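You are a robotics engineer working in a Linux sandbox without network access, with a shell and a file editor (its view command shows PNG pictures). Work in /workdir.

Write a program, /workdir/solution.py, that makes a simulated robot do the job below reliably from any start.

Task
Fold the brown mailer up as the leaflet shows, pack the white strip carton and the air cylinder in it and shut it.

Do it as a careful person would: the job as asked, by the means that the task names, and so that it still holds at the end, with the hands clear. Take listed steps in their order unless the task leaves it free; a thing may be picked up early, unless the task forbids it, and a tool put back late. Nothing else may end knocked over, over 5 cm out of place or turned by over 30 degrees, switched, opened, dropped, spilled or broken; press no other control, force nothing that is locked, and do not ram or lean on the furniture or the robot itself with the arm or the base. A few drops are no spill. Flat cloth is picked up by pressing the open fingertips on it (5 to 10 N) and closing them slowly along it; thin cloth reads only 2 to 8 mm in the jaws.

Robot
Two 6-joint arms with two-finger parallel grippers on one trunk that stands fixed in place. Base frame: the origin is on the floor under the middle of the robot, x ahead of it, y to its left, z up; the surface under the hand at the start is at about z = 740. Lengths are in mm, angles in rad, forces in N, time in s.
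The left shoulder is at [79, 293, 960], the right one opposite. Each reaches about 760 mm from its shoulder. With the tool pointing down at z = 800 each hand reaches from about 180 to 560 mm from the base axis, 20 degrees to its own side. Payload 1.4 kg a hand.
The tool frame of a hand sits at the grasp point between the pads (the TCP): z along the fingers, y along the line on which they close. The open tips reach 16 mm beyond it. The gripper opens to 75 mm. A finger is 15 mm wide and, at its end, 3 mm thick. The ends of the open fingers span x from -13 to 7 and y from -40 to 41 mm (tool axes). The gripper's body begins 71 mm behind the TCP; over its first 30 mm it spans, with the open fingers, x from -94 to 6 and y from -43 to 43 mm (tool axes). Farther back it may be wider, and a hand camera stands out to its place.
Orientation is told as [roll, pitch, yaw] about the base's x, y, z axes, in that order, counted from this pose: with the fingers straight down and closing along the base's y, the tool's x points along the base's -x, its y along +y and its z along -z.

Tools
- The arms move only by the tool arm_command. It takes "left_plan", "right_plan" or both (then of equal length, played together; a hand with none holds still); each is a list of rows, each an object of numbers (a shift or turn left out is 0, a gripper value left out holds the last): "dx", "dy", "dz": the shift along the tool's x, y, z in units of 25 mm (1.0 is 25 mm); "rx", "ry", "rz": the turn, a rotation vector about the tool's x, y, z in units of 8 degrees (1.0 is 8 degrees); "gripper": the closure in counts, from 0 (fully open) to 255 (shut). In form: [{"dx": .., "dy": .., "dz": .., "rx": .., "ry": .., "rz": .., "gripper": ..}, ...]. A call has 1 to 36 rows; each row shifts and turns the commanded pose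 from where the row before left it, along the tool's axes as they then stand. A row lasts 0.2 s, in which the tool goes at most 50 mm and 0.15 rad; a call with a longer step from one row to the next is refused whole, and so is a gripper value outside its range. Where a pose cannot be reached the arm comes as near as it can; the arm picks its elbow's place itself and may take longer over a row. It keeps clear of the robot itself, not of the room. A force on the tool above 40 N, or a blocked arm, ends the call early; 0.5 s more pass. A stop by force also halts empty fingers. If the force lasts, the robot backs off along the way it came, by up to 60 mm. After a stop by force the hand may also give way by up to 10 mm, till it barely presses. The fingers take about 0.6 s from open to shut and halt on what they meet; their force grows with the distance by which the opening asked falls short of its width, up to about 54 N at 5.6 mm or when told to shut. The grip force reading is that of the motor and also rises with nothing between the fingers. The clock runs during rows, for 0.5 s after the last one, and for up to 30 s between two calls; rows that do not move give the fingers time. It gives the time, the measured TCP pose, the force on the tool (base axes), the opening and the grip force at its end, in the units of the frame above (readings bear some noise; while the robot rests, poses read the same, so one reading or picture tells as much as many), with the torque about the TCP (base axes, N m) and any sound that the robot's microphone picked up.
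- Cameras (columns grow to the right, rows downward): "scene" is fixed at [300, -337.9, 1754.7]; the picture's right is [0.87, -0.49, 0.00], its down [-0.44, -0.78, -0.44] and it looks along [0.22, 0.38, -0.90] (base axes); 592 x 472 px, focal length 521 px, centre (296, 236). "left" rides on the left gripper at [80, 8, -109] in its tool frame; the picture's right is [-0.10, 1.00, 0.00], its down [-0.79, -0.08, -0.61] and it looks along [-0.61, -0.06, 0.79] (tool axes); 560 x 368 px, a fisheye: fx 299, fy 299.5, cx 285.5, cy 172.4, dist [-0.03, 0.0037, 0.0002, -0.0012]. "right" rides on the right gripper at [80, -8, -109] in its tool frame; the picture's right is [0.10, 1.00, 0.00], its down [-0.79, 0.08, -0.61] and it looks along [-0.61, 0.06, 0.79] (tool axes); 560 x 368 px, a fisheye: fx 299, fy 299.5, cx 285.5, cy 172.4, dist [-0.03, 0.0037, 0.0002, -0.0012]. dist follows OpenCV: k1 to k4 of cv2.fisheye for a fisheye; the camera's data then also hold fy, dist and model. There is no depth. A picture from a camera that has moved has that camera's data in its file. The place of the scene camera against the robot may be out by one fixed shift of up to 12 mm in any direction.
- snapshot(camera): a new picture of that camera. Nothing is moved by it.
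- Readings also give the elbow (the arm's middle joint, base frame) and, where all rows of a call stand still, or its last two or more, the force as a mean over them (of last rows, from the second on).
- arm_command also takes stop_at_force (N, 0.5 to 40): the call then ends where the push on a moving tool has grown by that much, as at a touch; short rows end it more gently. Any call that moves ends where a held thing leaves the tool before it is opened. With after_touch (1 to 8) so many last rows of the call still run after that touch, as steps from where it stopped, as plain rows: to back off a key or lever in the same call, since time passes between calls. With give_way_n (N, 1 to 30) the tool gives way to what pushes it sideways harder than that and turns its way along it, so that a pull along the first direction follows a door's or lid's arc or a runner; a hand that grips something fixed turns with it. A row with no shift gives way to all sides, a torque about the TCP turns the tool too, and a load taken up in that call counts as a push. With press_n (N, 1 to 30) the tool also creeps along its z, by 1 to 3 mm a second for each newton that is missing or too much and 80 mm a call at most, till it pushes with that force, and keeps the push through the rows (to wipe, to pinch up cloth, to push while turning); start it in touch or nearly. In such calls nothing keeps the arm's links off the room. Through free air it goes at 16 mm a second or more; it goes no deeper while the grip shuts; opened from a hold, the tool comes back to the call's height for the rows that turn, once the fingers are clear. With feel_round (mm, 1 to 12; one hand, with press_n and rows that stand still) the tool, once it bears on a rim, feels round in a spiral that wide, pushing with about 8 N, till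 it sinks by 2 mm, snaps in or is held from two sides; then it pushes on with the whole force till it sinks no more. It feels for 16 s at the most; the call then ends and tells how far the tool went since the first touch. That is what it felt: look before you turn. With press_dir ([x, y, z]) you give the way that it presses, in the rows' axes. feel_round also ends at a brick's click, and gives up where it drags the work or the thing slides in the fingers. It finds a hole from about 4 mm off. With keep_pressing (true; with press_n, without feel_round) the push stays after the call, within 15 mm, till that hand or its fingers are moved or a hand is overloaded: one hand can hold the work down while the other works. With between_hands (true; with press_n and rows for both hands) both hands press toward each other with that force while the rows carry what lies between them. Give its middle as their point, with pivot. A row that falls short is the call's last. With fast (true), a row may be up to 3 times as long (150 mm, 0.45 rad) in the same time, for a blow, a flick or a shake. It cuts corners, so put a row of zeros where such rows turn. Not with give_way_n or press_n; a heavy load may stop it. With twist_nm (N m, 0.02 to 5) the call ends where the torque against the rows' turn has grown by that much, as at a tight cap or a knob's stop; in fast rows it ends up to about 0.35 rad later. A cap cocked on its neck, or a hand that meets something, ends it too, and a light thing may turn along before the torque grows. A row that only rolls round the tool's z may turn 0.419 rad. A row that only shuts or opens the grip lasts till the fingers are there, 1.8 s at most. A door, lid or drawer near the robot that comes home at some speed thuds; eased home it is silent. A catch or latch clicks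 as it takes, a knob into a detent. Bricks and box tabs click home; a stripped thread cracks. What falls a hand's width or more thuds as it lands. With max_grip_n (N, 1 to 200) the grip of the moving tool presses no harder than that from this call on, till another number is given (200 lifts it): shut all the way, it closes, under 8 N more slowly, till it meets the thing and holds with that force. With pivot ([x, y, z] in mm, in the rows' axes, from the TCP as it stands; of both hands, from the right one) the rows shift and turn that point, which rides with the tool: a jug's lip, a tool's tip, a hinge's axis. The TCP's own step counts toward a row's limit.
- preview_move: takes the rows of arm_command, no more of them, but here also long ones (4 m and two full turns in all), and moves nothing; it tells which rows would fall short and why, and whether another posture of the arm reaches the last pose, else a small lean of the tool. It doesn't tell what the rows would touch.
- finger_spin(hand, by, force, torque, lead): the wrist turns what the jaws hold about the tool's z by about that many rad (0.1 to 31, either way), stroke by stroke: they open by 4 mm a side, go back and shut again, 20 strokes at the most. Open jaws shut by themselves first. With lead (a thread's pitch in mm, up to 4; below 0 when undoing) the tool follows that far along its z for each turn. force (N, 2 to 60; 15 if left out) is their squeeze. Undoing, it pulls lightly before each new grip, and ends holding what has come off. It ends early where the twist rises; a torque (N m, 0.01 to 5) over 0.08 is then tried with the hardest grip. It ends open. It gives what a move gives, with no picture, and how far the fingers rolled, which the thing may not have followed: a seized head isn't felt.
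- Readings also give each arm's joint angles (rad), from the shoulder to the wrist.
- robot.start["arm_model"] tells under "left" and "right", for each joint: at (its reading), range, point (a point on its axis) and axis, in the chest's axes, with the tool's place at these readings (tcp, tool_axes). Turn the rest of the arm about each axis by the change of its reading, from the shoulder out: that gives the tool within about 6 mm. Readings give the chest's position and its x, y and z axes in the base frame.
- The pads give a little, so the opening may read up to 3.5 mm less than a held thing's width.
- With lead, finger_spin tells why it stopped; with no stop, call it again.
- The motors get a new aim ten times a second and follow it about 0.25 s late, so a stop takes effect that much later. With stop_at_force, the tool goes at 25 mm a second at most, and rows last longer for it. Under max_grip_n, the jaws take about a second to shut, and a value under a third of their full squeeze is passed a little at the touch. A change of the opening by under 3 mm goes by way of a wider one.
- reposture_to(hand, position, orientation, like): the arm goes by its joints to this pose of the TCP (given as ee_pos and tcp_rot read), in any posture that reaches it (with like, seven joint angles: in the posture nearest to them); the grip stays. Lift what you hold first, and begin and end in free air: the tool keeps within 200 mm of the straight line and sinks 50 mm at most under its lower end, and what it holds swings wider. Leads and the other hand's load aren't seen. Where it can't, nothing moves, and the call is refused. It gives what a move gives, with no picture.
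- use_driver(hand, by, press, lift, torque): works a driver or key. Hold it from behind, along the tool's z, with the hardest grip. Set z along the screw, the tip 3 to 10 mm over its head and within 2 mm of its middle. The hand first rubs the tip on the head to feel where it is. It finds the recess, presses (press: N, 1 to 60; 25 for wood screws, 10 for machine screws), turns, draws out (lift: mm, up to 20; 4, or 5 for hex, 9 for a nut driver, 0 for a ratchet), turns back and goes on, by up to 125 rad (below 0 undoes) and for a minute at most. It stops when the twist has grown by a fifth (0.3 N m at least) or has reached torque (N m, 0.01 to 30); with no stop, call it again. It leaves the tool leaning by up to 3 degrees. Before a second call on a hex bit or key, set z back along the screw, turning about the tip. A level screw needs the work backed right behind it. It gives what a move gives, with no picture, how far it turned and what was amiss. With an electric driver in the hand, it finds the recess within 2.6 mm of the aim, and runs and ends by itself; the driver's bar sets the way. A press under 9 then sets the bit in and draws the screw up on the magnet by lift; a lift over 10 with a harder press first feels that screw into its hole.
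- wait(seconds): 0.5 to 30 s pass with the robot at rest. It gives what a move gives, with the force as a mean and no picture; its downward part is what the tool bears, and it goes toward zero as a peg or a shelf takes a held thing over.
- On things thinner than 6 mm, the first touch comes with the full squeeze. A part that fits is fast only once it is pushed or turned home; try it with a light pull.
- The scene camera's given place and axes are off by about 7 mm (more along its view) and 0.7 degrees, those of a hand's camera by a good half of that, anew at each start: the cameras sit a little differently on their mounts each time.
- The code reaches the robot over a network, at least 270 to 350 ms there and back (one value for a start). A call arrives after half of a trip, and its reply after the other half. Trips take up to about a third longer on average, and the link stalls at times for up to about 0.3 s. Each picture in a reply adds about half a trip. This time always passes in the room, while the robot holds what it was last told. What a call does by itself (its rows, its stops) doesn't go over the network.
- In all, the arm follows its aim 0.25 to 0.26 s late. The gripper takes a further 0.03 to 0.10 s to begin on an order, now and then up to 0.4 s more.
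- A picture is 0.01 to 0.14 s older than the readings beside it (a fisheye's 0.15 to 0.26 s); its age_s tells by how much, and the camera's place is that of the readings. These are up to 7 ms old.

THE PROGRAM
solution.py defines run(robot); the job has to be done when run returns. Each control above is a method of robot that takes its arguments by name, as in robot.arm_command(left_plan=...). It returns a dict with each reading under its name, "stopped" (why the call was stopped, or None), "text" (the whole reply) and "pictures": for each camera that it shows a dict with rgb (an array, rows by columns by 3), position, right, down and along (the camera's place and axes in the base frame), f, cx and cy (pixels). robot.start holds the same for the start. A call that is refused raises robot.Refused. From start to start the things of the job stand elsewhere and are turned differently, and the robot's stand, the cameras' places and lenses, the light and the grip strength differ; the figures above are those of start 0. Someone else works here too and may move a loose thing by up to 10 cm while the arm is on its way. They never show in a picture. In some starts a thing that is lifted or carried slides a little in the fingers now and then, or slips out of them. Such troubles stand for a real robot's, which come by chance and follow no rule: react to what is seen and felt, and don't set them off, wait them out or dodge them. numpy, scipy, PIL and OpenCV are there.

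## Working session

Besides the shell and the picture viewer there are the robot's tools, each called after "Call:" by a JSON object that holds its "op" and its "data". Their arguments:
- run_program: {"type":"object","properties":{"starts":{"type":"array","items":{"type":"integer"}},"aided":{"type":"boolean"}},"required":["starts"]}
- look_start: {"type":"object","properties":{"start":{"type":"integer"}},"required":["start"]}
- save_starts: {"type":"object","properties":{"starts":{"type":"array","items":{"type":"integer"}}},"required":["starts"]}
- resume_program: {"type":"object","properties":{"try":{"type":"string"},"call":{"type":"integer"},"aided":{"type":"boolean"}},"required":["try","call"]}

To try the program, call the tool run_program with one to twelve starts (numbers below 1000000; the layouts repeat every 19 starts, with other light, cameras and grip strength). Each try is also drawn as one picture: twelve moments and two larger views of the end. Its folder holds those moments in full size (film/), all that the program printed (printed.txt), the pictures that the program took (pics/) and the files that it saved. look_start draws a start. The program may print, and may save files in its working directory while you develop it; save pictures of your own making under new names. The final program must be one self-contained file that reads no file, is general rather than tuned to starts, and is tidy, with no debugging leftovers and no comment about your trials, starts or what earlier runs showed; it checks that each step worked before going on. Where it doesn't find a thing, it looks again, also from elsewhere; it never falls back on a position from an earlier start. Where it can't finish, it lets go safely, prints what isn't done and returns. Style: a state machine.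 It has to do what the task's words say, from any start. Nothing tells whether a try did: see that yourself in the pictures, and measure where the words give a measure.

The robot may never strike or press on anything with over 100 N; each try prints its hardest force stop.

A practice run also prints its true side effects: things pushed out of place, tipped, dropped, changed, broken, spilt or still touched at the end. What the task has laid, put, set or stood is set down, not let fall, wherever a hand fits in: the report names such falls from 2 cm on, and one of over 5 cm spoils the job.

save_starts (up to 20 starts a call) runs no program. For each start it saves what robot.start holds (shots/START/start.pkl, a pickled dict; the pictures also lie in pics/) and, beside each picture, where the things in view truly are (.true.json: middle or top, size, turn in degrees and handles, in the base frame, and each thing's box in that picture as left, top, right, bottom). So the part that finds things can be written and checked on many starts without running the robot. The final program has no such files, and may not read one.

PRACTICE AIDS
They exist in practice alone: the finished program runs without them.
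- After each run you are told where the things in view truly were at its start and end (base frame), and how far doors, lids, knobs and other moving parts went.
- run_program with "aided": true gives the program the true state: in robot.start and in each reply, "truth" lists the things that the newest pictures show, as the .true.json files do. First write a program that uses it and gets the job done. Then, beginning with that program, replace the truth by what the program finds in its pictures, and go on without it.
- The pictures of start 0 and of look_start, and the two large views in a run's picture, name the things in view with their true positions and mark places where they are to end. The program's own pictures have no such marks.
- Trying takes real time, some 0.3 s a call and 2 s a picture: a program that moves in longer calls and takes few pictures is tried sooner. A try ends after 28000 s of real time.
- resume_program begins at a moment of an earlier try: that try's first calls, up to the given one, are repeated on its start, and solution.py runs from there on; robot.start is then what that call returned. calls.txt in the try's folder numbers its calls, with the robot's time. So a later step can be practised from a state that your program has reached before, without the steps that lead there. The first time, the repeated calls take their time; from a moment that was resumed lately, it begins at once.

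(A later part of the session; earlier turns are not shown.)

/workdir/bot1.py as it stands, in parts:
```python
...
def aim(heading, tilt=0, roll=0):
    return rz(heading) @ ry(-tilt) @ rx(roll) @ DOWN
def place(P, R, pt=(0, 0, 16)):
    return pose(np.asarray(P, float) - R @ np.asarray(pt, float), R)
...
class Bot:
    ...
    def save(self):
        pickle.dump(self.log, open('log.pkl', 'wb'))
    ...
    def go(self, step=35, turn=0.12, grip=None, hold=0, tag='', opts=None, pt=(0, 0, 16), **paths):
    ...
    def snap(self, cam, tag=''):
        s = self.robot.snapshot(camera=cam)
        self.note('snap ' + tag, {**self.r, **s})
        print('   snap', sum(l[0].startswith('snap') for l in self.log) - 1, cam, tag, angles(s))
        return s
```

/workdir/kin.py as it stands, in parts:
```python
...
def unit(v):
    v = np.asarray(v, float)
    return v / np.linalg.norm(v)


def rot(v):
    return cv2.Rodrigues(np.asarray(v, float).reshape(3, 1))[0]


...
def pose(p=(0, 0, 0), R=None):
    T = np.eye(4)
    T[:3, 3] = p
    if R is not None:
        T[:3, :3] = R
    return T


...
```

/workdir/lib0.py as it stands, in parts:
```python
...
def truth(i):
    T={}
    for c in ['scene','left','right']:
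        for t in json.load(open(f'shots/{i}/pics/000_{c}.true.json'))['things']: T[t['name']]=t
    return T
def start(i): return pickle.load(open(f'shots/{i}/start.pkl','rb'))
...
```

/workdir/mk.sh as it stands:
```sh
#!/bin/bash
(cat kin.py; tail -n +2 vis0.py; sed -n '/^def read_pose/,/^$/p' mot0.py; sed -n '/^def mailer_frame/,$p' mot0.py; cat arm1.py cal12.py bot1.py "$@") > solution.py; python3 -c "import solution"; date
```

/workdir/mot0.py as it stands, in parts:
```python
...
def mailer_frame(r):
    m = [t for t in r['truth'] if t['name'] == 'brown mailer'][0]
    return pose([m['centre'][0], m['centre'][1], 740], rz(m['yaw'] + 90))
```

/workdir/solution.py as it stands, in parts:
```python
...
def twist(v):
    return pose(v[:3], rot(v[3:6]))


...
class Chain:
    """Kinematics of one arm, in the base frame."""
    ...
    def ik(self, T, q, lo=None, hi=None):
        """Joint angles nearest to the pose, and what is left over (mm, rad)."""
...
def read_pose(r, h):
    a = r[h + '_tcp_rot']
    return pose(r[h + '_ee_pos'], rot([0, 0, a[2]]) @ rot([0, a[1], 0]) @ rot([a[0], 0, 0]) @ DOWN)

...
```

```bash
cd /workdir && cat vis0.py arm1.py mot0.py cal12.py t6.py mont.py lib0.py
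```

```text
from kin import *
def lens(p, P):
    """Pixels of points given in the camera's own axes."""
    x, y, z = P[..., 0], P[..., 1], P[..., 2]
    if p.get('model') == 'fisheye':
        r = np.hypot(x, y); th = np.arctan2(r, z); k = p['dist']; t2 = th * th
        s = th * (1 + t2 * (k[0] + t2 * (k[1] + t2 * (k[2] + t2 * k[3])))) / np.maximum(r, 1e-9)
        return np.stack([p['cx'] + p['f'] * x * s, p['cy'] + p['fy'] * y * s], -1)
    return np.stack([p['cx'] + p['f'] * x / z, p['cy'] + p['f'] * y / z], -1)
def cam_pose(p):
    u, _, vt = np.linalg.svd(np.array([p['right'], p['down'], p['along']]).T)
    return pose(p['position'], u @ vt)
def sample(im, uv):
    uv = uv.astype(np.float32)
    return cv2.remap(im, uv[..., 0], uv[..., 1], cv2.INTER_LINEAR, borderMode=cv2.BORDER_CONSTANT, borderValue=0)
HALF=[(-121.5,10),(-121.5,100),(-119,100),(-119,132),(-106,155),(-65,155),(-63,152),(-63,100),(-59,100),(-59,166.4),(-54,166.4),(-54,235),(54,235),(54,166.4),(59,166.4),(59,100),(63,100),(63,152),(65,155),(106,155),(119,132),(119,100),(122,100),(122,92),(126,92),(129,106),(140,122),(156,135),(174,145),(211,145),(229,92),(237,92),(237,88),(275,88),(288,83),(293,70),(293,0)]
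def outline(step=6):
    P=[];N=[]
    for a,b in zip(HALF,HALF[1:]):
        a=np.array(a,float);b=np.array(b,float);L=np.linalg.norm(b-a)
        if L<12 or (a[0]==b[0] and abs(a[0]) in(59,63)): continue
        n=int(L/step); d=(b-a)/L
        for k in range(n):
            q=a+d*L*(k+.5)/n
            if q[1]>230 and 17<abs(q[0])<45: continue
            for s in(1,-1): P.append([q[0],s*q[1],0]); N.append([-d[1],s*d[0],0])
    return np.array(P),np.array(N)
OP,ON=outline()
def edges(p,X,rad):
    """X: blank in camera"""
    im=p['rgb'].astype(np.float32)
    eye=inv(X)[:3,3]
    P=OP.copy(); P[:,2]=np.where(((eye-P)*ON).sum(1)>0,0.0,2.5)
    uv=lens(p,apply(X,P)); t=lens(p,apply(X,P+np.cross(ON,[0,0,1])))-uv
    n=np.stack([t[:,1],-t[:,0]],1); n/=np.linalg.norm(n,axis=1)[:,None]
    n*=np.sign(((lens(p,apply(X,P+ON))-uv)*n).sum(1))[:,None]
    s=np.arange(-rad-4,rad+4.01,.5)
    prof=sample(im,uv[:,None]+n[:,None]*s[None,:,None])
    br=np.log((prof[...,0]+8)/(prof[...,2]+8)); lum=prof.mean(-1)
    k=6
    ker=np.r_[np.ones(k),0,-np.ones(k)]/k
    g=ndimage.correlate1d(br,ker,axis=1); g[:,:8]=0; g[:,-8:]=0
    j=np.clip(g.argmax(1),8,len(s)-9); i=np.arange(len(P))
    ok=(g[i,j]>0.2)&(lum[i,j+8]>0.95*lum[i,j-8])&(lum[i,j-8]>40)
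    # sub-pixel on blue channel
    B=prof[...,2]; w=np.arange(-6,7); seg=B[i[:,None],j[:,None]+w]
    d=np.clip(np.diff(seg,axis=1),0,None)**2; off=(d*(w[:-1]+.5)).sum(1)/(d.sum(1)+1e-6)
    e=uv+n*(s[j]+off*.5)[:,None]
    return P[ok],e[ok],n[ok]
def fit(p,X,rads=(30,20,10,5,3)):
    for rad in rads:
        P,e,n=edges(p,X,rad)
        f=lambda v:np.r_[((lens(p,apply(twist(v)@X,P))-e)*n).sum(1),v[:3]/50,v[3:]/.3]
        o=least_squares(f,np.zeros(6),loss='cauchy',f_scale=max(.6,rad/5),x_scale=[1,1,1,.005,.005,.005])
        X=twist(o.x)@X
    return X,o.fun[:-6],(P,e,n)

def find_tip(p, uv):
    """The end of the dark finger that is expected near pixel uv."""
    k = 4
    x0, y0 = int(uv[0]) - 28, int(uv[1]) - 24
    g = cv2.resize(p['rgb'][y0:y0 + 60, x0:x0 + 56].astype(np.float32).max(-1), None, fx=k, fy=k, interpolation=cv2.INTER_CUBIC)
    dark = np.percentile(g[-8 * k:], 10)
    light = np.percentile(g[:30 * k], 20)
    if light < dark * 1.5 + 15:
        return None
    for _ in range(2):
        lab, n = ndimage.label(g < (dark + light) / 2)
        if n == 0:
            return None
        ys, xs = np.nonzero(lab == np.bincount(lab[-1][lab[-1] > 0], minlength=1).argmax())
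        top = ys.min()
        near = ys < top + 3 * k
        x = xs[near].mean()
        if top < 5 * k or np.ptp(xs[near]) > 10 * k:
            return None
        light = np.median(g[top - 4 * k:top - 2 * k, max(0, int(x) - 3 * k):int(x) + 3 * k])
    return np.array([x0 + (x + .5) / k - .5, y0 + top / k - .5])

TIPS = np.array([[6, 39.3, 15.5], [6, -39.3, 15.5]])
ERR_MEAN = np.r_[np.zeros(18), np.radians([0, .07, .05, .4, 0, 0])]
ERR_SIGMA = np.r_[.02, .02, .02, .08, .04, .08, 3, 3, 7, .006, .006, .006, 20, 20, 10, .012, .012, .003, np.radians([.01, .04, .06, .15, .15, .1])]

class Model:
    """Where the hand truly is for given joint readings: offsets, sag, mount of arm and camera."""
    def __init__(self, start, h):
        self.chain = Chain(start['arm_model'][h], np.array(start['chest position']))
        self.cam0 = inv(read_pose(start, h)) @ cam_pose(start['pictures'][h])
        self.err = ERR_MEAN.copy()
        self.root = pose(self.chain.points[0])
    def load(self, q):
        F, pts, ax = self.chain.frames(q)
        centres = np.vstack([(pts[1:5] + pts[2:6]) / 2, apply(F, [-35, 0, -85])])
        w = np.array([1.47, .98, .47, .4, .7])[:, None] * [0, 0, -9.81e-3]
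        return np.array([np.cross(centres[max(j - 1, 0):] - pts[j], w[max(j - 1, 0):]).sum(0) @ ax[j] for j in range(6)])
    def mount(self, e):
        return self.root @ twist(e[12:18]) @ inv(self.root)
    def tool(self, q, e=None, g=None):
        e = self.err if e is None else e
        g = self.load(q) if g is None else g
        return self.mount(e) @ self.chain.fk(q + e[:6] + e[18:] * g)
    def cam(self, e=None):
        return self.cam0 @ twist((self.err if e is None else e)[6:12])
    def solve(self, T, q):
        """Joint readings for a true pose, and the miss (mm, rad), also against the joints' ends."""
        c, e = self.chain, self.err
        shift = e[:6] + e[18:] * self.load(q)
        q2, miss = c.ik(inv(self.mount(e)) @ T, q + shift, c.lo + shift + .03, c.hi + shift - .03)
        return q2 - e[:6] - e[18:] * self.load(q2 - shift), miss

import pickle
def read_pose(r, h):
    a = r[h + '_tcp_rot']
    return pose(r[h + '_ee_pos'], rot([0, 0, a[2]]) @ rot([0, a[1], 0]) @ rot([a[0], 0, 0]) @ DOWN)

class Bot:
    def __init__(self, robot):
        self.robot = robot
        self.r = robot.start
        self.cmd = {h: read_pose(self.r, h) for h in ('left', 'right')}
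        self.log = []
        self.note('start', robot.start)
    def note(self, tag, r):
        self.log.append((tag, {k: v for k, v in r.items() if k != 'text'}, {h: T.copy() for h, T in self.cmd.items()}))
    def save(self):
        pickle.dump(self.log, open('log.pkl', 'wb'))
    def meas(self, h): return read_pose(self.r, h)
    def rows(self, h, path, step, turn):
        out = []; A = self.cmd[h]
        for B in path:
            d, a = gap(A, B)
            n = max(1, int(math.ceil(max(d / step, a / turn))))
            out += [blend(A, B, (k + 1) / n) for k in range(n)]
            A = B
        return out
    def go(self, step=40, turn=0.14, grip=None, hold=0, tag='', opts=None, **paths):
        P = {h: self.rows(h, p if isinstance(p, list) else [p], step, turn) for h, p in paths.items()}
        n = max(len(p) for p in P.values()) + hold
        for k0 in range(0, n, 36):
            plans = {}
            for h, p in P.items():
                rows = []
                for k in range(k0, min(n, k0 + 36)):
                    B = p[min(k, len(p) - 1)]
                    D = inv(self.cmd[h]) @ B
                    v = np.r_[D[:3, 3] / 25, rotvec(D[:3, :3]) / math.radians(8)]
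                    row = dict(zip(['dx', 'dy', 'dz', 'rx', 'ry', 'rz'], map(float, v)))
                    if grip is not None and h in grip: row['gripper'] = grip[h]
                    rows.append(row); self.cmd[h] = B
                plans[h + '_plan'] = rows
            self.r = self.robot.arm_command(**plans, **(opts or {}))
            self.note('go ' + tag, self.r)
            if self.r['stopped']:
                print('stopped', self.r['stopped'])
                for h in P: self.cmd[h] = self.meas(h)
                break
        return self.r
    def snap(self, cam, tag=''):
        s = self.robot.snapshot(camera=cam)
        self.note('snap ' + tag, {**self.r, **s})
        return s
def mailer_frame(r):
    m = [t for t in r['truth'] if t['name'] == 'brown mailer'][0]
    return pose([m['centre'][0], m['centre'][1], 740], rz(m['yaw'] + 90))

CAL={'left': [0.00385, -0.01833, 0.00039, -0.0734, 0.01387, 0.00824, -2.73083, -0.91502, 6.75203, -0.00292, 0.00456, -0.00165, -15.67932, 1.15301, 0.11027, -0.00245, -0.00399, -9e-05, 0.0, 0.00123, 0.00129, 0.00824, 0.00089, 0.0001], 'right': [-0.00173, -0.00726, 0.00357, -0.08402, -0.01617, 0.08636, -4.60955, -1.1414, 7.225, -0.00352, 0.00409, -0.00171, -16.3786, -4.95799, 0.18522, -0.00843, -0.01298, -4e-05, 0.0, 0.00114, 0.00052, 0.00955, 0.00068, 0.00014]}
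from vis0 import *
from mont import *
exec(open('mot0.py').read()); exec(open('arm1.py').read())
np.set_printoptions(linewidth=200,suppress=True)
log=load(3); s=log[0][1]; M=mailer_frame(s)
res=pickle.load(open('cal3.pkl','rb')); out={}
for h in('left','right'):
    m=Model(s,h); D=[]
    for c,p,r,X,(Q,e,n) in res:
        if c!=h: continue
        q=np.array(r[h+'_joint angles'])[JOINTS]
        f=lambda v:((lens(p,apply(twist(v)@X,Q))-e)*n).sum(1)
        J=np.array([(f(np.eye(6)[k]*1e-4)-f(np.zeros(6)))/1e-4 for k in range(6)]).T
        cov=np.linalg.inv(J.T@J)*1.0+np.diag([.5,.5,.5,.002,.002,.002])**2
        D.append((q,m.load(q),X,np.linalg.cholesky(np.linalg.inv(cov)).T))
        if len(D)==1: p0=p; tips=np.array([find_tip(p,u) for u in lens(p,apply(inv(m.cam0),TIPS))])
    def F(u):
        e=ERR_MEAN+u*ERR_SIGMA; o=[u,(lens(p0,apply(inv(m.cam(e)),TIPS))-tips).ravel()*3]
        for q,g,X,L in D:
            E=inv(m.tool(q,e,g)@m.cam(e))@M@inv(X); o.append(L@np.r_[E[:3,3],rotvec(E[:3,:3])])
        return np.concatenate(o)
    o=least_squares(F,np.zeros(24)); m.err=ERR_MEAN+o.x*ERR_SIGMA; print(o.cost,o.x.round(1))
    out[h]=m.err.round(5).tolist()
    T=pose([400,0,760],DOWN); q,miss=m.solve(T,D[0][0]); print(miss,gap(m.tool(q),T))
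open('cal12.py','w').write('\nCAL=%r\n'%out)
import sys,pickle,cv2,numpy as np,glob,os
def load(run):
    d=sorted(glob.glob(f'runs/{int(run):03d}_*'))[0]
    f=glob.glob(d+'/**/log.pkl',recursive=True)[0]
    return pickle.load(open(f,'rb'))
def pics(log):
    return [(tag,c,p,r) for tag,r,_ in log if tag.startswith('snap') for c,p in r['pictures'].items()]
def montage(ims,cols=3,out='pics/m.png',w=560,h=400,labels=None):
    T=[]
    for i,a in enumerate(ims):
        s=min(w/a.shape[1],h/a.shape[0]); a=cv2.resize(a,None,fx=s,fy=s,interpolation=cv2.INTER_CUBIC if s>1 else cv2.INTER_AREA)
        t=np.zeros((h,w,3),np.uint8); t[:a.shape[0],:a.shape[1]]=a[:h,:w]
        if labels: cv2.putText(t,labels[i],(3,14),0,0.5,(255,255,0),1,cv2.LINE_AA)
        T.append(t)
    while len(T)%cols: T.append(np.zeros_like(T[0]))
    cv2.imwrite(out,np.vstack([np.hstack(T[k:k+cols]) for k in range(0,len(T),cols)])[...,::-1])
if __name__=='__main__':
    P=pics(load(sys.argv[1])); sel=eval('list(range(len(P)))['+sys.argv[2]+']') if ':' in sys.argv[2] else eval('['+sys.argv[2]+']')
    cols=int(sys.argv[3]) if len(sys.argv)>3 else 3
    w=int(sys.argv[4]) if len(sys.argv)>4 else 560
    print(len(P))
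    montage([P[i][2]['rgb'] for i in sel],cols,labels=[f'{i} {P[i][1]} {P[i][0][5:]}' for i in sel],w=w,h=int(w*368/560))
import json,pickle,numpy as np, cv2
def truth(i):
    T={}
    for c in ['scene','left','right']:
        for t in json.load(open(f'shots/{i}/pics/000_{c}.true.json'))['things']: T[t['name']]=t
    return T
def start(i): return pickle.load(open(f'shots/{i}/start.pkl','rb'))
def project(p,P):
    P=np.asarray(P,float); d=P-np.array(p['position'])
    x=d@np.array(p['right']);y=d@np.array(p['down']);z=d@np.array(p['along'])
    if p.get('model')=='fisheye':
        r=np.hypot(x,y); th=np.arctan2(r,z); k=p['dist']; t2=th*th
        td=th*(1+t2*(k[0]+t2*(k[1]+t2*(k[2]+t2*k[3]))))
        s=td/np.maximum(r,1e-9)
        return np.stack([p['cx']+p['f']*x*s,p['cy']+p['fy']*y*s],-1)
    return np.stack([p['cx']+p['f']*x/z,p['cy']+p['f']*y/z],-1)
```

View /workdir/start0/pics/000_scene.png

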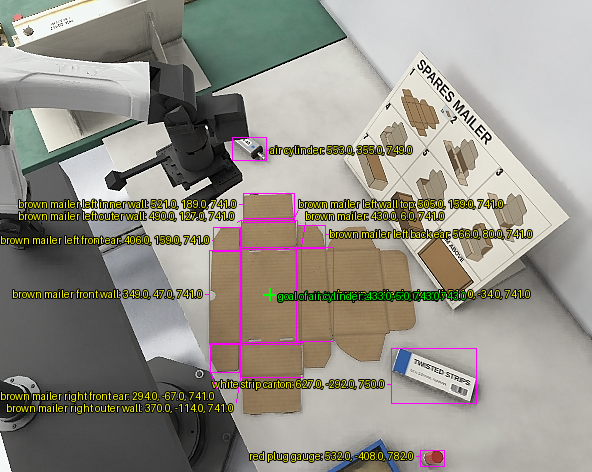

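```bash
cd /workdir && python3 -c "
from lib0 import *
T=truth(12)
for k,v in T.items(): print(k,{a:b for a,b in v.items() if a not in('name','box')})
s=start(12); print(s['arm_model']['left']['range'])
" | cut -c1-260
cat > e8.py <<'EOF'

def about(point, axis, deg):
    p = np.asarray(point, float)
    return pose(p) @ pose(R=rot(np.radians(deg) * unit(axis))) @ pose(-p)
def cnt(w): return int(round(255 * (1 - w / 75)))
def run(robot):
    b = Bot(robot)
    try:
        b.M = mailer_frame(robot.start)
        Rr = aim(-20, 0, 15)
        Rl = aim(90)
        b.go(left=[place((-60, 150, 130), aim(45)), place((-94, 117, 14), Rl)], right=[place((30, -200, 130), Rr), place((-35, -60, 16), Rr)], grip={'left': cnt(63), 'right': 255}, hold=1)
        b.snap('left')
        b.go(right=place((-35, -60, -8), Rr), step=5, tag='press')
        b.go(left=place((-94, 117, -1.5), Rl), step=4, tag='down', hold=1)
        b.snap('left')
        b.go(left=place((-91, 117, -1.5), Rl), grip={'left': 255}, opts=dict(max_grip_n=20), hold=4, tag='pinch')
        print(b.r['left_width'], b.r['left_grasp_force'])
        b.snap('left')
        T = place((-91, 117, -0.5), Rl)
        for a in (10, 20, 30, 40, 50):
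            b.go(left=[about((-59, 0, 2), (0, 1, 0), x) @ T for x in (a - 5, a)], step=4, turn=.05, tag='a%d' % a)
            print(b.r['left_width'], b.r['left_moment'])
        b.snap('left'); b.snap('scene')
        T2 = about((-59, 0, 2), (0, 1, 0), 50) @ T
        b.go(left=[T2], grip={'left': cnt(64)}, hold=2, tag='open')
        b.go(left=[T2 @ pose((0, 0, -30))], hold=2, tag='away')
        robot.wait(seconds=3)
        b.snap('left'); b.snap('scene')
    finally:
        b.save()
EOF
./mk.sh e8.py
```

```text
brown mailer {'centre': [295.0, -13.0, 741.0], 'size': [206.0, 118.0, 3.0], 'yaw': -88.0, 'tilt': 0, 'foot_top_z': [740.0, 743.0]}
white strip carton {'centre': [498.0, -335.0, 750.0], 'size': [150.0, 45.0, 20.0], 'yaw': -36.0, 'tilt': 0, 'foot_top_z': [740.0, 760.0]}
brown mailer inside {'top': [299.0, -12.0, 743.0], 'size': [162.0, 91.0], 'yaw': -88.0}
air cylinder {'centre': [407.0, 323.0, 749.0], 'size': [113.0, 32.0, 19.0], 'yaw': 85.0, 'tilt': 0, 'foot_top_z': [740.0, 759.0]}
green plug gauge {'centre': [432.0, -528.0, 782.0], 'size': [21.0, 21.0, 85.0], 'yaw': -90.0, 'tilt': 0, 'foot_top_z': [740.0, 825.0]}
red plug gauge {'centre': [432.0, -458.0, 782.0], 'size': [22.0, 22.0, 85.0], 'yaw': -90.0, 'tilt': 0, 'foot_top_z': [740.0, 825.0]}
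yellow oil bottle {'centre': [462.0, -602.0, 790.0], 'size': [30.0, 30.0, 100.0], 'yaw': -90.0, 'tilt': 0, 'foot_top_z': [740.0, 840.0]}
brown mailer left outer wall {'centre': [290.0, 122.0, 741.0], 'moves': 'turns', 'axis': [1.0, 0.03, 0.0], 'pivot': [291.0, 91.0, 741.0], 'now': -0.0, 'shut_open': [90.0, 0.0]}
brown mailer left wall top {'centre': [289.0, 157.0, 741.0], 'moves': 'turns', 'axis': [1.0, 0.03, 0.0], 'pivot': [289.0, 154.0, 741.0], 'now': 0.0, 'shut_open': [90.0, 0.0]}
brown mailer left back ear {'centre': [380.0, 116.0, 741.0], 'handles': [[375.0, 137.0, 741.0]], 'moves': 'turns', 'axis': [1.0, 0.03, 0.0], 'pivot': [383.0, 90.0, 741.0], 'now': 0.0, 'shut_open': [90.0, 0.0]}
brown mailer left inner wall {'centre': [288.0, 191.0, 741.0], 'handles': [[288.0, 215.0, 741.0]], 'moves': 'turns', 'axis': [1.0, 0.03, 0.0], 'pivot': [289.0, 160.0, 741.0], 'now': 0.0, 'shut_open': [90.0, 0.0]}
brown mailer left front ear {'centre': [202.0, 111.0, 741.0], 'handles': [[205.0, 132.0, 741.0]], 'moves': 'turns', 'axis': [1.0, 0.03, 0.0], 'pivot': [200.0, 84.0, 741.0], 'now': -0.0, 'shut_open': [90.0, 0.0]}
brown mailer back wall {'centre': [385.0, -10.0, 741.0], 'moves': 'turns', 'axis': [0.03, -1.0, 0.0], 'pivot': [354.0, -11.0, 741.0], 'now': -0.0, 'shut_open': [90.0, 0.0]}
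brown mailer left lid wing {'centre': [471.0, 108.0, 741.0], 'handles': [[483.0, 131.0, 741.0]], 'moves': 'turns', 'axis': [1.0, 0.03, 0.0], 'pivot': [470.0, 85.0, 741.0], 'now': 0.0, 'shut_open': [90.0, 0.0]}
brown mailer front wall {'centre': [204.0, -15.0, 741.0], 'moves': 'turns', 'axis': [-0.03, 1.0, 0.0], 'pivot': [236.0, -14.0, 741.0], 'now': 0.0, 'shut_open': [90.0, 0.0]}
brown mailer lid {'centre': [474.0, -7.0, 741.0], 'moves': 'turns', 'axis': [0.03, -1.0, 0.0], 'pivot': [417.0, -9.0, 741.0], 'now': -0.0, 'shut_open': [90.0, 0.0]}
[[-2.58309, 3.01942], [-1.53589, 2.05949], [0.0, 0.0], [0.03491, 3.05433], [-1.53589, 1.53589], [0.03491, 3.10669], [-2.05949, 2.05949]]
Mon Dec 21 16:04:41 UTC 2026
```

Call:
{"op": "run_program", "data": {"starts": [12], "aided": true}}

```text
start 12: the program ran to its end; ended at 35 s after 19 calls; force stops 0; side effects: spares box is still touched; picture: runs/010_start12/film.png
truly, at the start (base frame, mm): brown mailer middle [295.0, -13.0, 741.0], turned -88.0 degrees; white strip carton middle [498.0, -335.0, 750.0], turned -36.0 degrees; brown mailer inside top [299.0, -12.0, 743.0], turned -88.0 degrees; air cylinder middle [407.0, 323.0, 749.0], turned 85.0 degrees; green plug gauge middle [432.0, -528.0, 782.0], turned -90.0 degrees; red plug gauge middle [432.0, -458.0, 782.0], turned -90.0 degrees; yellow oil bottle middle [462.0, -602.0, 790.0], turned -90.0 degrees; brown mailer left outer wall middle [290.0, 122.0, 741.0], turned to -0.0 degrees (shut 90.0, open 0.0); brown mailer left wall top middle [289.0, 157.0, 741.0], turned to 0.0 degrees (shut 90.0, open 0.0); brown mailer left back ear middle [380.0, 116.0, 741.0], turned to 0.0 degrees (shut 90.0, open 0.0); brown mailer left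 inner wall middle [288.0, 191.0, 741.0], turned to 0.0 degrees (shut 90.0, open 0.0); brown mailer left front ear middle [202.0, 111.0, 741.0], turned to -0.0 degrees (shut 90.0, open 0.0); brown mailer back wall middle [385.0, -10.0, 741.0], turned to -0.0 degrees (shut 90.0, open 0.0); brown mailer left lid wing middle [471.0, 108.0, 741.0], turned to 0.0 degrees (shut 90.0, open 0.0); brown mailer front wall middle [204.0, -15.0, 741.0], turned to 0.0 degrees (shut 90.0, open 0.0); brown mailer lid middle [474.0, -7.0, 741.0], turned to -0.0 degrees (shut 90.0, open 0.0)
truly, at the end (base frame, mm): brown mailer middle [295.0, -3.0, 741.0], turned -89.0 degrees; white strip carton middle [498.0, -335.0, 750.0], turned -36.0 degrees; brown mailer inside top [299.0, -3.0, 743.0], turned -89.0 degrees; air cylinder middle [407.0, 323.0, 749.0], turned 85.0 degrees; brown mailer left front ear middle [203.0, 121.0, 742.0], turned to -0.0 degrees (shut 90.0, open 0.0); brown mailer right outer wall middle [298.0, -138.0, 741.0], turned to 0.0 degrees (shut 90.0, open 0.0); brown mailer right front ear middle [209.0, -132.0, 742.0], turned to 0.0 degrees (shut 90.0, open 0.0); brown mailer left outer wall middle [292.0, 131.0, 742.0], turned to 0.0 degrees (shut 90.0, open 0.0); brown mailer front wall middle [204.0, -6.0, 741.0], turned to 0.0 degrees (shut 90.0, open 0.0); brown mailer left wall top middle [291.0, 166.0, 742.0], turned to -0.0 degrees (shut 90.0, open 0.0); brown mailer right wall top middle [299.0, -173.0, 742.0], turned to -0.0 degrees (shut 90.0, open 0.0); brown mailer left inner wall middle [290.0, 201.0, 742.0], turned to -0.0 degrees (shut 90.0, open 0.0); brown mailer right back ear middle [387.0, -128.0, 742.0], turned to 0.0 degrees (shut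 90.0, open 0.0); brown mailer right inner wall middle [300.0, -208.0, 742.0], turned to -0.0 degrees (shut 90.0, open 0.0); brown mailer back wall middle [385.0, -1.0, 742.0], turned to -0.0 degrees (shut 90.0, open 0.0); brown mailer left back ear middle [381.0, 125.0, 742.0], turned to 0.1 degrees (shut 90.0, open 0.0)
truly, parts that move: brown mailer left outer wall turns from 90 (shut) to 0 (open) degrees: -0 at the start, -0 to -0 on the way, 0 at the end; brown mailer left wall top turns from 90 (shut) to 0 (open) degrees: 0 at the start, 0 to 0 on the way, -0 at the end; brown mailer left back ear turns from 90 (shut) to 0 (open) degrees: 0 at the start, 0 to 0.1 on the way, 0.1 at the end; brown mailer left inner wall turns from 90 (shut) to 0 (open) degrees: 0 at the start, 0 to 0 on the way, -0 at the end; brown mailer left front ear turns from 90 (shut) to 0 (open) degrees: -0 at the start, -0 to -0 on the way, -0 at the end; brown mailer back wall turns from 90 (shut) to 0 (open) degrees: -0 at the start, -0 to -0 on the way, -0 at the end; brown mailer left lid wing turns from 90 (shut) to 0 (open) degrees: 0 at the start, 0 to 0 on the way, 0 at the end; brown mailer front wall turns from 90 (shut) to 0 (open) degrees: 0 at the start, 0 to 0.1 on the way, 0 at the end
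MISS left [15.75  0.36] [0.79 0.22 2.57 0.43 1.56 2.03]
STOPPED None ["left row 11 (row 11: the arm would meet the robot's body; short by 7.0 mm and 0.052 rad)"]
  1   3.0  l aim(-77.4,132.9,71.6) at(-77.4,132.9,71.6) F(2.9,-0.7,0.0) r aim(19.7,-177.2,114.3) at(19.7,-177.2,114.3) F(3.6,0.3,1.1) M(295,-13,741,2,t0)
   snap 0 left  M(295,-13,741,2,t0)
STOPPED None ["rightrow 36 (row 36: the arm would meet the robot's body; short by 4.0 mm and 0.0 rad)"]
  2  11.7 press r aim(-29.6,-62.5,2.8) at(-29.6,-62.5,2.8) F(-0.8,-3.9,8.8) M(295,-4,741,1,t0)
MISS left [15.75  0.36] [0.79 0.29 2.59 0.35 1.56 2.03]
STOPPED None ["left row 4 (row 4: the arm would meet the robot's body; short by 4.0 mm and 0.017 rad)"]
  3  13.4 down l aim(-79.5,130.6,59.2) at(-79.5,130.6,59.2) F(0.0,0.5,-0.6) M(295,-4,741,1,t0)
   snap 1 left  M(295,-4,741,1,t0)
MISS left [15.34  0.35] [0.78 0.3  2.58 0.35 1.56 2.03]
STOPPED None ["left row 1 (row 1: the arm would meet the robot's body; short by 21.0 mm and 0.052 rad)"]
  4  15.0 pinch l aim(-78.7,131.8,58.9) at(-78.7,131.8,58.9) F(-1.3,1.3,-0.3) M(295,-4,741,1,t0)
53.9 0.1
   snap 2 left  M(295,-4,741,1,t0)
MISS left [13.17  0.3 ] [0.73 0.33 2.51 0.46 1.5  2.03]
MISS left [11.01  0.25] [0.69 0.37 2.44 0.55 1.44 2.03]
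STOPPED None ["left row 7 (row 7: the arm would meet the robot's body; short by 4.0 mm and 0.0 rad)"]
  5  17.9 a10 l aim(-88.3,124.1,36.8) at(-88.3,124.1,36.8) F(2.8,-1.3,0.3) M(295,-4,741,1,t0)
7.7 [0.04, -0.01, -0.05]
MISS left [8.85 0.2 ] [0.65 0.42 2.36 0.65 1.39 2.03]
MISS left [6.7  0.15] [0.61 0.48 2.28 0.75 1.35 2.03]
  6  20.8 a20 l aim(-89.9,117.0,10.6) at(-98.8,117.9,12.5) F(-0.9,-0.6,0.8) M(295,-4,741,1,t0)
0.0 [0.01, 0.03, 0.02]
MISS left [4.57 0.1 ] [0.58 0.54 2.2  0.85 1.31 2.03]
MISS left [2.45 0.06] [0.55 0.61 2.12 0.95 1.28 2.03]
  7  22.4 a30 l aim(-88.0,117.0,15.8) at(-91.8,116.5,16.1) F(-2.4,0.8,0.7) M(295,-4,741,1,t0)
0.0 [0.02, 0.03, 0.0]
  8  24.1 a40 l aim(-85.1,117.0,20.7) at(-87.6,117.3,19.9) F(-2.1,0.2,0.3) M(295,-4,741,1,t0)
0.0 [0.05, -0.04, 0.01]
  9  25.7 a50 l aim(-81.5,117.0,24.9) at(-82.4,116.0,24.1) F(-1.2,0.0,-0.1) M(295,-4,741,1,t0)
0.0 [0.0, -0.03, 0.0]
   snap 3 left  M(295,-4,741,1,t0)
   snap 4 scene  M(295,-4,741,1,t0)
 10  28.5 open l aim(-81.5,117.0,24.9) at(-85.7,115.4,29.1) F(0.7,-0.9,2.2) M(295,-4,741,1,t0)
 11  29.9 away l aim(-58.5,117.0,44.2) at(-59.6,113.8,42.7) F(-0.4,-0.5,1.5) M(295,-4,741,1,t0)
   snap 5 left  M(295,-3,741,1,t0)
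   snap 6 scene  M(295,-3,741,1,t0)
```

```bash
cd /workdir && cat >> bot1.py <<'EOF'
def about(point, axis, deg):
    p = np.asarray(point, float)
    return pose(p) @ pose(R=rot(np.radians(deg) * unit(axis))) @ pose(-p)
def cnt(w): return int(round(255 * (1 - w / 75)))
EOF
python3 - <<'EOF'
import re
s=open('/workdir/bot1.py').read()
s=s.replace("                break\n","                if short and self.strict: raise RuntimeError('short')\n                break\n").replace("        self.log = []\n","        self.log = []; self.strict = True\n")
open('/workdir/bot1.py','w').write(s)
EOF
cat > e8.py <<'EOF'

def run(robot):
    b = Bot(robot)
    try:
        b.M = mailer_frame(robot.start)
        Rr = aim(50, 0, 10)
        Rl = aim(-90)
        b.go(left=[place((-30, 150, 130), aim(-45)), place((-94, 117, 14), Rl)], right=[place((30, -200, 130), Rr), place((-35, -60, 16), Rr)], grip={'left': cnt(63), 'right': 255}, hold=1)
        b.snap('left')
        b.go(right=place((-35, -60, -8), Rr), step=5, tag='press')
        b.go(left=place((-94, 117, -1.5), Rl), step=4, tag='down', hold=1)
        b.snap('left')
        b.go(left=place((-91, 117, -1.5), Rl), grip={'left': 255}, opts=dict(max_grip_n=20), hold=4, tag='pinch')
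        print(b.r['left_width'], b.r['left_grasp_force'])
        b.snap('left')
        T = place((-91, 117, -0.5), Rl)
        for a in (10, 20, 30, 40, 50):
            b.go(left=[about((-59, 0, 2), (0, 1, 0), x) @ T for x in (a - 5, a)], step=4, turn=.05, tag='a%d' % a)
            print(b.r['left_width'], b.r['left_moment'])
        b.snap('left'); b.snap('scene')
        T2 = about((-59, 0, 2), (0, 1, 0), 50) @ T
        b.go(left=[T2], grip={'left': cnt(64)}, hold=2, tag='open')
        b.go(left=[T2 @ pose((0, 0, -30))], hold=2, tag='away')
        robot.wait(seconds=3)
        b.snap('left'); b.snap('scene')
    finally:
        b.save()
EOF
./mk.sh e8.py
```

```text
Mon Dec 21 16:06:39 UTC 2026
```

Call:
{"op": "run_program", "data": {"starts": [12], "aided": true}}

```text
start 12: the program crashed; ended at 3 s after 1 calls; force stops 0; side effects: none; picture: runs/011_start12/film.png
truly, at the start (base frame, mm): brown mailer middle [295.0, -13.0, 741.0], turned -88.0 degrees; white strip carton middle [498.0, -335.0, 750.0], turned -36.0 degrees; brown mailer inside top [299.0, -12.0, 743.0], turned -88.0 degrees; air cylinder middle [407.0, 323.0, 749.0], turned 85.0 degrees; green plug gauge middle [432.0, -528.0, 782.0], turned -90.0 degrees; red plug gauge middle [432.0, -458.0, 782.0], turned -90.0 degrees; yellow oil bottle middle [462.0, -602.0, 790.0], turned -90.0 degrees; brown mailer left outer wall middle [290.0, 122.0, 741.0], turned to -0.0 degrees (shut 90.0, open 0.0); brown mailer left wall top middle [289.0, 157.0, 741.0], turned to 0.0 degrees (shut 90.0, open 0.0); brown mailer left back ear middle [380.0, 116.0, 741.0], turned to 0.0 degrees (shut 90.0, open 0.0); brown mailer left inner wall middle [288.0, 191.0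, 741.0], turned to 0.0 degrees (shut 90.0, open 0.0); brown mailer left front ear middle [202.0, 111.0, 741.0], turned to -0.0 degrees (shut 90.0, open 0.0); brown mailer back wall middle [385.0, -10.0, 741.0], turned to -0.0 degrees (shut 90.0, open 0.0); brown mailer left lid wing middle [471.0, 108.0, 741.0], turned to 0.0 degrees (shut 90.0, open 0.0); brown mailer front wall middle [204.0, -15.0, 741.0], turned to 0.0 degrees (shut 90.0, open 0.0); brown mailer lid middle [474.0, -7.0, 741.0], turned to -0.0 degrees (shut 90.0, open 0.0)
truly, at the end (base frame, mm): brown mailer middle [295.0, -13.0, 741.0], turned -88.0 degrees; white strip carton middle [498.0, -335.0, 750.0], turned -36.0 degrees; brown mailer inside top [299.0, -12.0, 743.0], turned -88.0 degrees; air cylinder middle [407.0, 323.0, 749.0], turned 85.0 degrees; brown mailer left front ear middle [202.0, 111.0, 741.0], turned to -0.0 degrees (shut 90.0, open 0.0); brown mailer left outer wall middle [290.0, 122.0, 741.0], turned to -0.0 degrees (shut 90.0, open 0.0); brown mailer left wall top middle [289.0, 157.0, 741.0], turned to 0.0 degrees (shut 90.0, open 0.0); brown mailer right wall top middle [300.0, -182.0, 741.0], turned to 0.0 degrees (shut 90.0, open 0.0); brown mailer right outer wall middle [299.0, -148.0, 741.0], turned to -0.0 degrees (shut 90.0, open 0.0); brown mailer right inner wall middle [301.0, -217.0, 741.0], turned to 0.0 degrees (shut 90.0, open 0.0); brown mailer left inner wall middle [288.0, 191.0, 741.0], turned to 0.0 degrees (shut 90.0, open 0.0); brown mailer right back ear middle [388.0, -136.0, 741.0], turned to 0.0 degrees (shut 90.0, open 0.0); brown mailer front wall middle [204.0, -15.0, 741.0], turned to 0.0 degrees (shut 90.0, open 0.0); brown mailer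 right front ear middle [210.0, -141.0, 741.0], turned to -0.0 degrees (shut 90.0, open 0.0); brown mailer left back ear middle [380.0, 116.0, 741.0], turned to 0.0 degrees (shut 90.0, open 0.0); brown mailer right lid wing middle [478.0, -122.0, 741.0], turned to 0.0 degrees (shut 90.0, open 0.0)
truly, parts that move: brown mailer left outer wall turns from 90 (shut) to 0 (open) degrees: -0 at the start, -0 to -0 on the way, -0 at the end; brown mailer left wall top turns from 90 (shut) to 0 (open) degrees: 0 at the start, 0 to 0 on the way, 0 at the end; brown mailer left back ear turns from 90 (shut) to 0 (open) degrees: 0 at the start, 0 to 0 on the way, 0 at the end; brown mailer left inner wall turns from 90 (shut) to 0 (open) degrees: 0 at the start, 0 to 0 on the way, 0 at the end; brown mailer left front ear turns from 90 (shut) to 0 (open) degrees: -0 at the start, -0 to -0 on the way, -0 at the end; brown mailer back wall turns from 90 (shut) to 0 (open) degrees: -0 at the start, -0 to -0 on the way, -0 at the end; brown mailer left lid wing turns from 90 (shut) to 0 (open) degrees: 0 at the start, 0 to 0 on the way, 0 at the end; brown mailer front wall turns from 90 (shut) to 0 (open) degrees: 0 at the start, 0 to 0 on the way, 0 at the end
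STOPPED None ["left row 12 (row 12: the arm would meet the robot's body; short by 3.0 mm and 0.017 rad)"]
Traceback (most recent call last):
  File "solution.py", line 316, in run
    b.go(left=[place((-30, 150, 130), aim(-45)), place((-94, 117, 14), Rl)], right=[place((30, -200, 130), Rr), place((-35, -60, 16), Rr)], grip={'left': cnt(63), 'right': 255}, hold=1)
    ~~~~^^^^^^^^^^^^^^^^^^^^^^^^^^^^^^^^^^^^^^^^^^^^^^^^^^^^^^^^^^^^^^^^^^^^^^^^^^^^^^^^^^^^^^^^^^^^^^^^^^^^^^^^^^^^^^^^^^^^^^^^^^^^^^^^^^^^^^^^^^^^^^^^^^^^^^^^^^^^^^^^^^^^^^^^^^^^^^^^^
  File "solution.py", line 295, in go
    if short and self.strict: raise RuntimeError('short')
                              ^^^^^^^^^^^^^^^^^^^^^^^^^^^
RuntimeError: short
```

```bash
cd /workdir && cat > e8.py <<'EOF'

def run(robot):
    b = Bot(robot)
    try:
        b.M = mailer_frame(robot.start)
        Rr = aim(50, 0, 10)
        Rl = aim(-90)
        b.go(left=[place((60, 150, 130), aim(-45)), place((94, 114, 14), Rl)], right=[place((30, -200, 130), Rr), place((35, -75, 16), Rr)], grip={'left': cnt(63), 'right': 255}, hold=1)
        b.snap('left')
        b.go(right=place((35, -75, -8), Rr), step=5, tag='press')
        b.go(left=place((94, 114, -1.5), Rl), step=4, tag='down', hold=1)
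        b.snap('left')
        b.go(left=place((91, 114, -1.5), Rl), grip={'left': 255}, opts=dict(max_grip_n=20), hold=4, tag='pinch')
        print(b.r['left_width'], b.r['left_grasp_force'])
        b.snap('left')
        T = place((91, 114, -0.5), Rl)
        for a in (10, 20, 30, 40, 50):
            b.go(left=[about((59, 0, 2), (0, -1, 0), x) @ T for x in (a - 5, a)], step=4, turn=.05, tag='a%d' % a)
            print(b.r['left_width'], b.r['left_moment'])
        b.snap('left'); b.snap('scene')
        T2 = about((59, 0, 2), (0, -1, 0), 50) @ T
        b.go(left=[T2], grip={'left': cnt(64)}, hold=2, tag='open')
        b.go(left=[T2 @ pose((0, 0, -30))], hold=2, tag='away')
        robot.wait(seconds=3)
        b.snap('left'); b.snap('scene')
    finally:
        b.save()
EOF
./mk.sh e8.py
cat > dry.py <<'EOF'
"""Dry run of solution.py against ideal kinematics: prints IK misses."""
import sys, pickle, json, numpy as np, importlib, os
import solution as S
from lib0 import truth, start
class Fake:
    def __init__(s, i):
        s.start = start(i); s.start['truth'] = list(truth(i).values()); s.r = dict(s.start)
        s.ch = {h: S.Chain(s.start['arm_model'][h], np.array(s.start['chest position'])) for h in S.HANDS}
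        s.q = {h: np.array(s.start[h + '_joint angles'])[S.JOINTS] for h in S.HANDS}
        s.T = {h: S.read_pose(s.start, h) for h in S.HANDS}
        s.r['stopped'] = None
    def arm_command(s, **k):
        n = 0
        for h in S.HANDS:
            for row in k.get(h + '_plan', []):
                v = np.array([row.get(a, 0) for a in ('dx','dy','dz','rx','ry','rz')])
                if np.linalg.norm(v[:3]) > 2 or np.linalg.norm(v[3:]) * np.radians(8) > .15: print('ROW TOO LONG', h, v.round(2))
                s.T[h] = s.T[h] @ S.twist(np.r_[v[:3] * 25, v[3:] * np.radians(8)])
                s.q[h], m = s.ch[h].ik(s.T[h], s.q[h])
            n = max(n, len(k.get(h + '_plan', [])))
            q = np.zeros(7); q[S.JOINTS] = s.q[h]; s.r[h + '_joint angles'] = q.tolist()
        s.r = dict(s.r); s.r['time_s'] += n * .2 + .8
        return s.r
    def snapshot(s, camera): return {'pictures': {}}
    def wait(s, seconds): return s.r
os.chdir('/tmp')
os.chdir('/workdir'); f = Fake(int(sys.argv[1])); os.chdir('/tmp')
S.run(f)
EOF
python3 dry.py 12 | grep -v snap | cut -c1-120
```

```text
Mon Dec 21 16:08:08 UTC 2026
  1   4.0  l aim(94.0,114.0,14.0) at(94.0,114.0,14.0) F(-0.4,-0.1,-0.4) r aim(35.0,-75.0,16.0) at(35.0,-75.0,16.0) F(-0.
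  2   5.8 press r aim(35.0,-75.0,-8.0) at(35.0,-75.0,-8.0) F(-0.1,0.7,-0.7) M(295,-13,741,2,t0)
  3   7.6 down l aim(94.0,114.0,-1.5) at(94.0,114.0,-1.5) F(-0.4,-0.1,-0.4) M(295,-13,741,2,t0)
  4   9.4 pinch l aim(91.0,114.0,-1.5) at(91.0,114.0,-1.5) F(-0.4,-0.1,-0.4) M(295,-13,741,2,t0)
75.1 0.0
  5  11.0 a10 l aim(90.9,114.0,5.1) at(90.9,114.0,5.1) F(-0.4,-0.1,-0.4) M(295,-13,741,2,t0)
75.1 [0.04, -0.01, 0.03]
  6  12.6 a20 l aim(89.9,114.0,10.6) at(89.9,114.0,10.6) F(-0.4,-0.1,-0.4) M(295,-13,741,2,t0)
75.1 [0.04, -0.01, 0.03]
  7  14.2 a30 l aim(88.0,114.0,15.8) at(88.0,114.0,15.8) F(-0.4,-0.1,-0.4) M(295,-13,741,2,t0)
75.1 [0.04, -0.01, 0.03]
  8  15.8 a40 l aim(85.1,114.0,20.7) at(85.1,114.0,20.7) F(-0.4,-0.1,-0.4) M(295,-13,741,2,t0)
75.1 [0.04, -0.01, 0.03]
  9  17.4 a50 l aim(81.5,114.0,24.9) at(81.5,114.0,24.9) F(-0.4,-0.1,-0.4) M(295,-13,741,2,t0)
75.1 [0.04, -0.01, 0.03]
 10  18.8 open l aim(81.5,114.0,24.9) at(81.5,114.0,24.9) F(-0.4,-0.1,-0.4) M(295,-13,741,2,t0)
 11  20.2 away l aim(58.5,114.0,44.2) at(58.5,114.0,44.2) F(-0.4,-0.1,-0.4) M(295,-13,741,2,t0)
```

Call:
{"op": "run_program", "data": {"starts": [12], "aided": true}}

```text
start 12: the program crashed; ended at 4 s after 1 calls; force stops 0; side effects: none; picture: runs/012_start12/film.png
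truly, at the start (base frame, mm): brown mailer middle [295.0, -13.0, 741.0], turned -88.0 degrees; white strip carton middle [498.0, -335.0, 750.0], turned -36.0 degrees; brown mailer inside top [299.0, -12.0, 743.0], turned -88.0 degrees; air cylinder middle [407.0, 323.0, 749.0], turned 85.0 degrees; green plug gauge middle [432.0, -528.0, 782.0], turned -90.0 degrees; red plug gauge middle [432.0, -458.0, 782.0], turned -90.0 degrees; yellow oil bottle middle [462.0, -602.0, 790.0], turned -90.0 degrees; brown mailer left outer wall middle [290.0, 122.0, 741.0], turned to -0.0 degrees (shut 90.0, open 0.0); brown mailer left wall top middle [289.0, 157.0, 741.0], turned to 0.0 degrees (shut 90.0, open 0.0); brown mailer left back ear middle [380.0, 116.0, 741.0], turned to 0.0 degrees (shut 90.0, open 0.0); brown mailer left inner wall middle [288.0, 191.0, 741.0], turned to 0.0 degrees (shut 90.0, open 0.0); brown mailer left front ear middle [202.0, 111.0, 741.0], turned to -0.0 degrees (shut 90.0, open 0.0); brown mailer back wall middle [385.0, -10.0, 741.0], turned to -0.0 degrees (shut 90.0, open 0.0); brown mailer left lid wing middle [471.0, 108.0, 741.0], turned to 0.0 degrees (shut 90.0, open 0.0); brown mailer front wall middle [204.0, -15.0, 741.0], turned to 0.0 degrees (shut 90.0, open 0.0); brown mailer lid middle [474.0, -7.0, 741.0], turned to -0.0 degrees (shut 90.0, open 0.0)
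truly, at the end (base frame, mm): brown mailer middle [295.0, -13.0, 741.0], turned -88.0 degrees; white strip carton middle [498.0, -335.0, 750.0], turned -36.0 degrees; brown mailer inside top [299.0, -12.0, 743.0], turned -88.0 degrees; air cylinder middle [407.0, 323.0, 749.0], turned 85.0 degrees; brown mailer left back ear middle [380.0, 116.0, 741.0], turned to 0.0 degrees (shut 90.0, open 0.0); brown mailer right outer wall middle [299.0, -148.0, 741.0], turned to -0.0 degrees (shut 90.0, open 0.0); brown mailer right back ear middle [388.0, -136.0, 741.0], turned to 0.0 degrees (shut 90.0, open 0.0); brown mailer left lid wing middle [471.0, 108.0, 741.0], turned to 0.0 degrees (shut 90.0, open 0.0); brown mailer right wall top middle [300.0, -182.0, 741.0], turned to 0.0 degrees (shut 90.0, open 0.0); brown mailer left outer wall middle [290.0, 122.0, 741.0], turned to -0.0 degrees (shut 90.0, open 0.0); brown mailer left wall top middle [289.0, 157.0, 741.0], turned to 0.0 degrees (shut 90.0, open 0.0); brown mailer back wall middle [385.0, -10.0, 741.0], turned to -0.0 degrees (shut 90.0, open 0.0); brown mailer right inner wall middle [301.0, -217.0, 741.0], turned to 0.0 degrees (shut 90.0, open 0.0); brown mailer left inner wall middle [288.0, 191.0, 741.0], turned to 0.0 degrees (shut 90.0, open 0.0); brown mailer right front ear middle [210.0, -141.0, 741.0], turned to -0.0 degrees (shut 90.0, open 0.0); brown mailer lid middle [474.0, -7.0, 741.0], turned to -0.0 degrees (shut 90.0, open 0.0)
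truly, parts that move: brown mailer left outer wall turns from 90 (shut) to 0 (open) degrees: -0 at the start, -0 to -0 on the way, -0 at the end; brown mailer left wall top turns from 90 (shut) to 0 (open) degrees: 0 at the start, 0 to 0 on the way, 0 at the end; brown mailer left back ear turns from 90 (shut) to 0 (open) degrees: 0 at the start, 0 to 0 on the way, 0 at the end; brown mailer left inner wall turns from 90 (shut) to 0 (open) degrees: 0 at the start, 0 to 0 on the way, 0 at the end; brown mailer left front ear turns from 90 (shut) to 0 (open) degrees: -0 at the start, -0 to -0 on the way, -0 at the end; brown mailer back wall turns from 90 (shut) to 0 (open) degrees: -0 at the start, -0 to -0 on the way, -0 at the end; brown mailer left lid wing turns from 90 (shut) to 0 (open) degrees: 0 at the start, 0 to 0 on the way, 0 at the end; brown mailer front wall turns from 90 (shut) to 0 (open) degrees: 0 at the start, 0 to 0 on the way, 0 at the end
STOPPED None ['rightrow 15 (row 15: the arm would meet the other arm; short by 26.0 mm and 0.0 rad)']
Traceback (most recent call last):
  File "solution.py", line 316, in run
    b.go(left=[place((60, 150, 130), aim(-45)), place((94, 114, 14), Rl)], right=[place((30, -200, 130), Rr), place((35, -75, 16), Rr)], grip={'left': cnt(63), 'right': 255}, hold=1)
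    ~~~~^^^^^^^^^^^^^^^^^^^^^^^^^^^^^^^^^^^^^^^^^^^^^^^^^^^^^^^^^^^^^^^^^^^^^^^^^^^^^^^^^^^^^^^^^^^^^^^^^^^^^^^^^^^^^^^^^^^^^^^^^^^^^^^^^^^^^^^^^^^^^^^^^^^^^^^^^^^^^^^^^^^^^^^^^^^^^^
  File "solution.py", line 295, in go
    if short and self.strict: raise RuntimeError('short')
                              ^^^^^^^^^^^^^^^^^^^^^^^^^^^
RuntimeError: short
```

```bash
cd /workdir && ls runs/010_start12 runs/010_start12/film; python3 -c "
from lib0 import *
s=start(12); 
for h in ('left',):
  m=s['arm_model'][h]
  for k,v in m.items(): print(k,v)
print(s.keys())
"
```

```text
runs/010_start12:
calls.txt
film
film.png
log.pkl
pics
printed.txt
solution.py

runs/010_start12/film:
00_0s.png
01_12s.png
02_12s.png
03_18s.png
04_24s.png
05_24s.png
06_26s.png
07_26s.png
08_34s.png
09_35s.png
10_35s.png
11_35s.png
at [0.54926, 0.29374, 0.0, 1.47219, 1.3926, 1.57027, 0.54838]
range [[-2.58309, 3.01942], [-1.53589, 2.05949], [0.0, 0.0], [0.03491, 3.05433], [-1.53589, 1.53589], [0.03491, 3.10669], [-2.05949, 2.05949]]
point [[60.0, 300.0, -40.9], [77.0, 289.5, 0.0], [77.0, 289.5, 0.0], [142.2, 249.6, 252.7], [357.2, 118.1, 264.1], [389.8, 98.1, 189.4], [355.6, 119.0, 154.8]]
axis [[0.0, 0.0, -1.0], [0.5221, 0.8529, 0.0], [0.0, 0.0, 0.0], [0.5221, 0.8529, 0.0], [0.5221, 0.8529, 0.0], [0.8528, -0.522, -0.017], [0.0148, -0.0084, 0.9999]]
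slides [False, False, False, False, False, False, False]
tcp [309.7, 120.2, 24.4]
tool_axes [[-0.9999, 0.0008, 0.0148], [0.0009, 1.0, 0.0084], [-0.0148, 0.0084, -0.9999]]
dict_keys(['stopped', 'text', 'time_s', 'left_ee_pos', 'left_tcp_rot', 'left_force', 'left_moment', 'left_width', 'left_grasp_force', 'left_joint angles', 'left_elbow', 'right_ee_pos', 'right_tcp_rot', 'right_force', 'right_moment', 'right_width', 'right_grasp_force', 'right_joint angles', 'right_elbow', 'chest position', 'chest axes', 'pictures', 'arm_model'])
```

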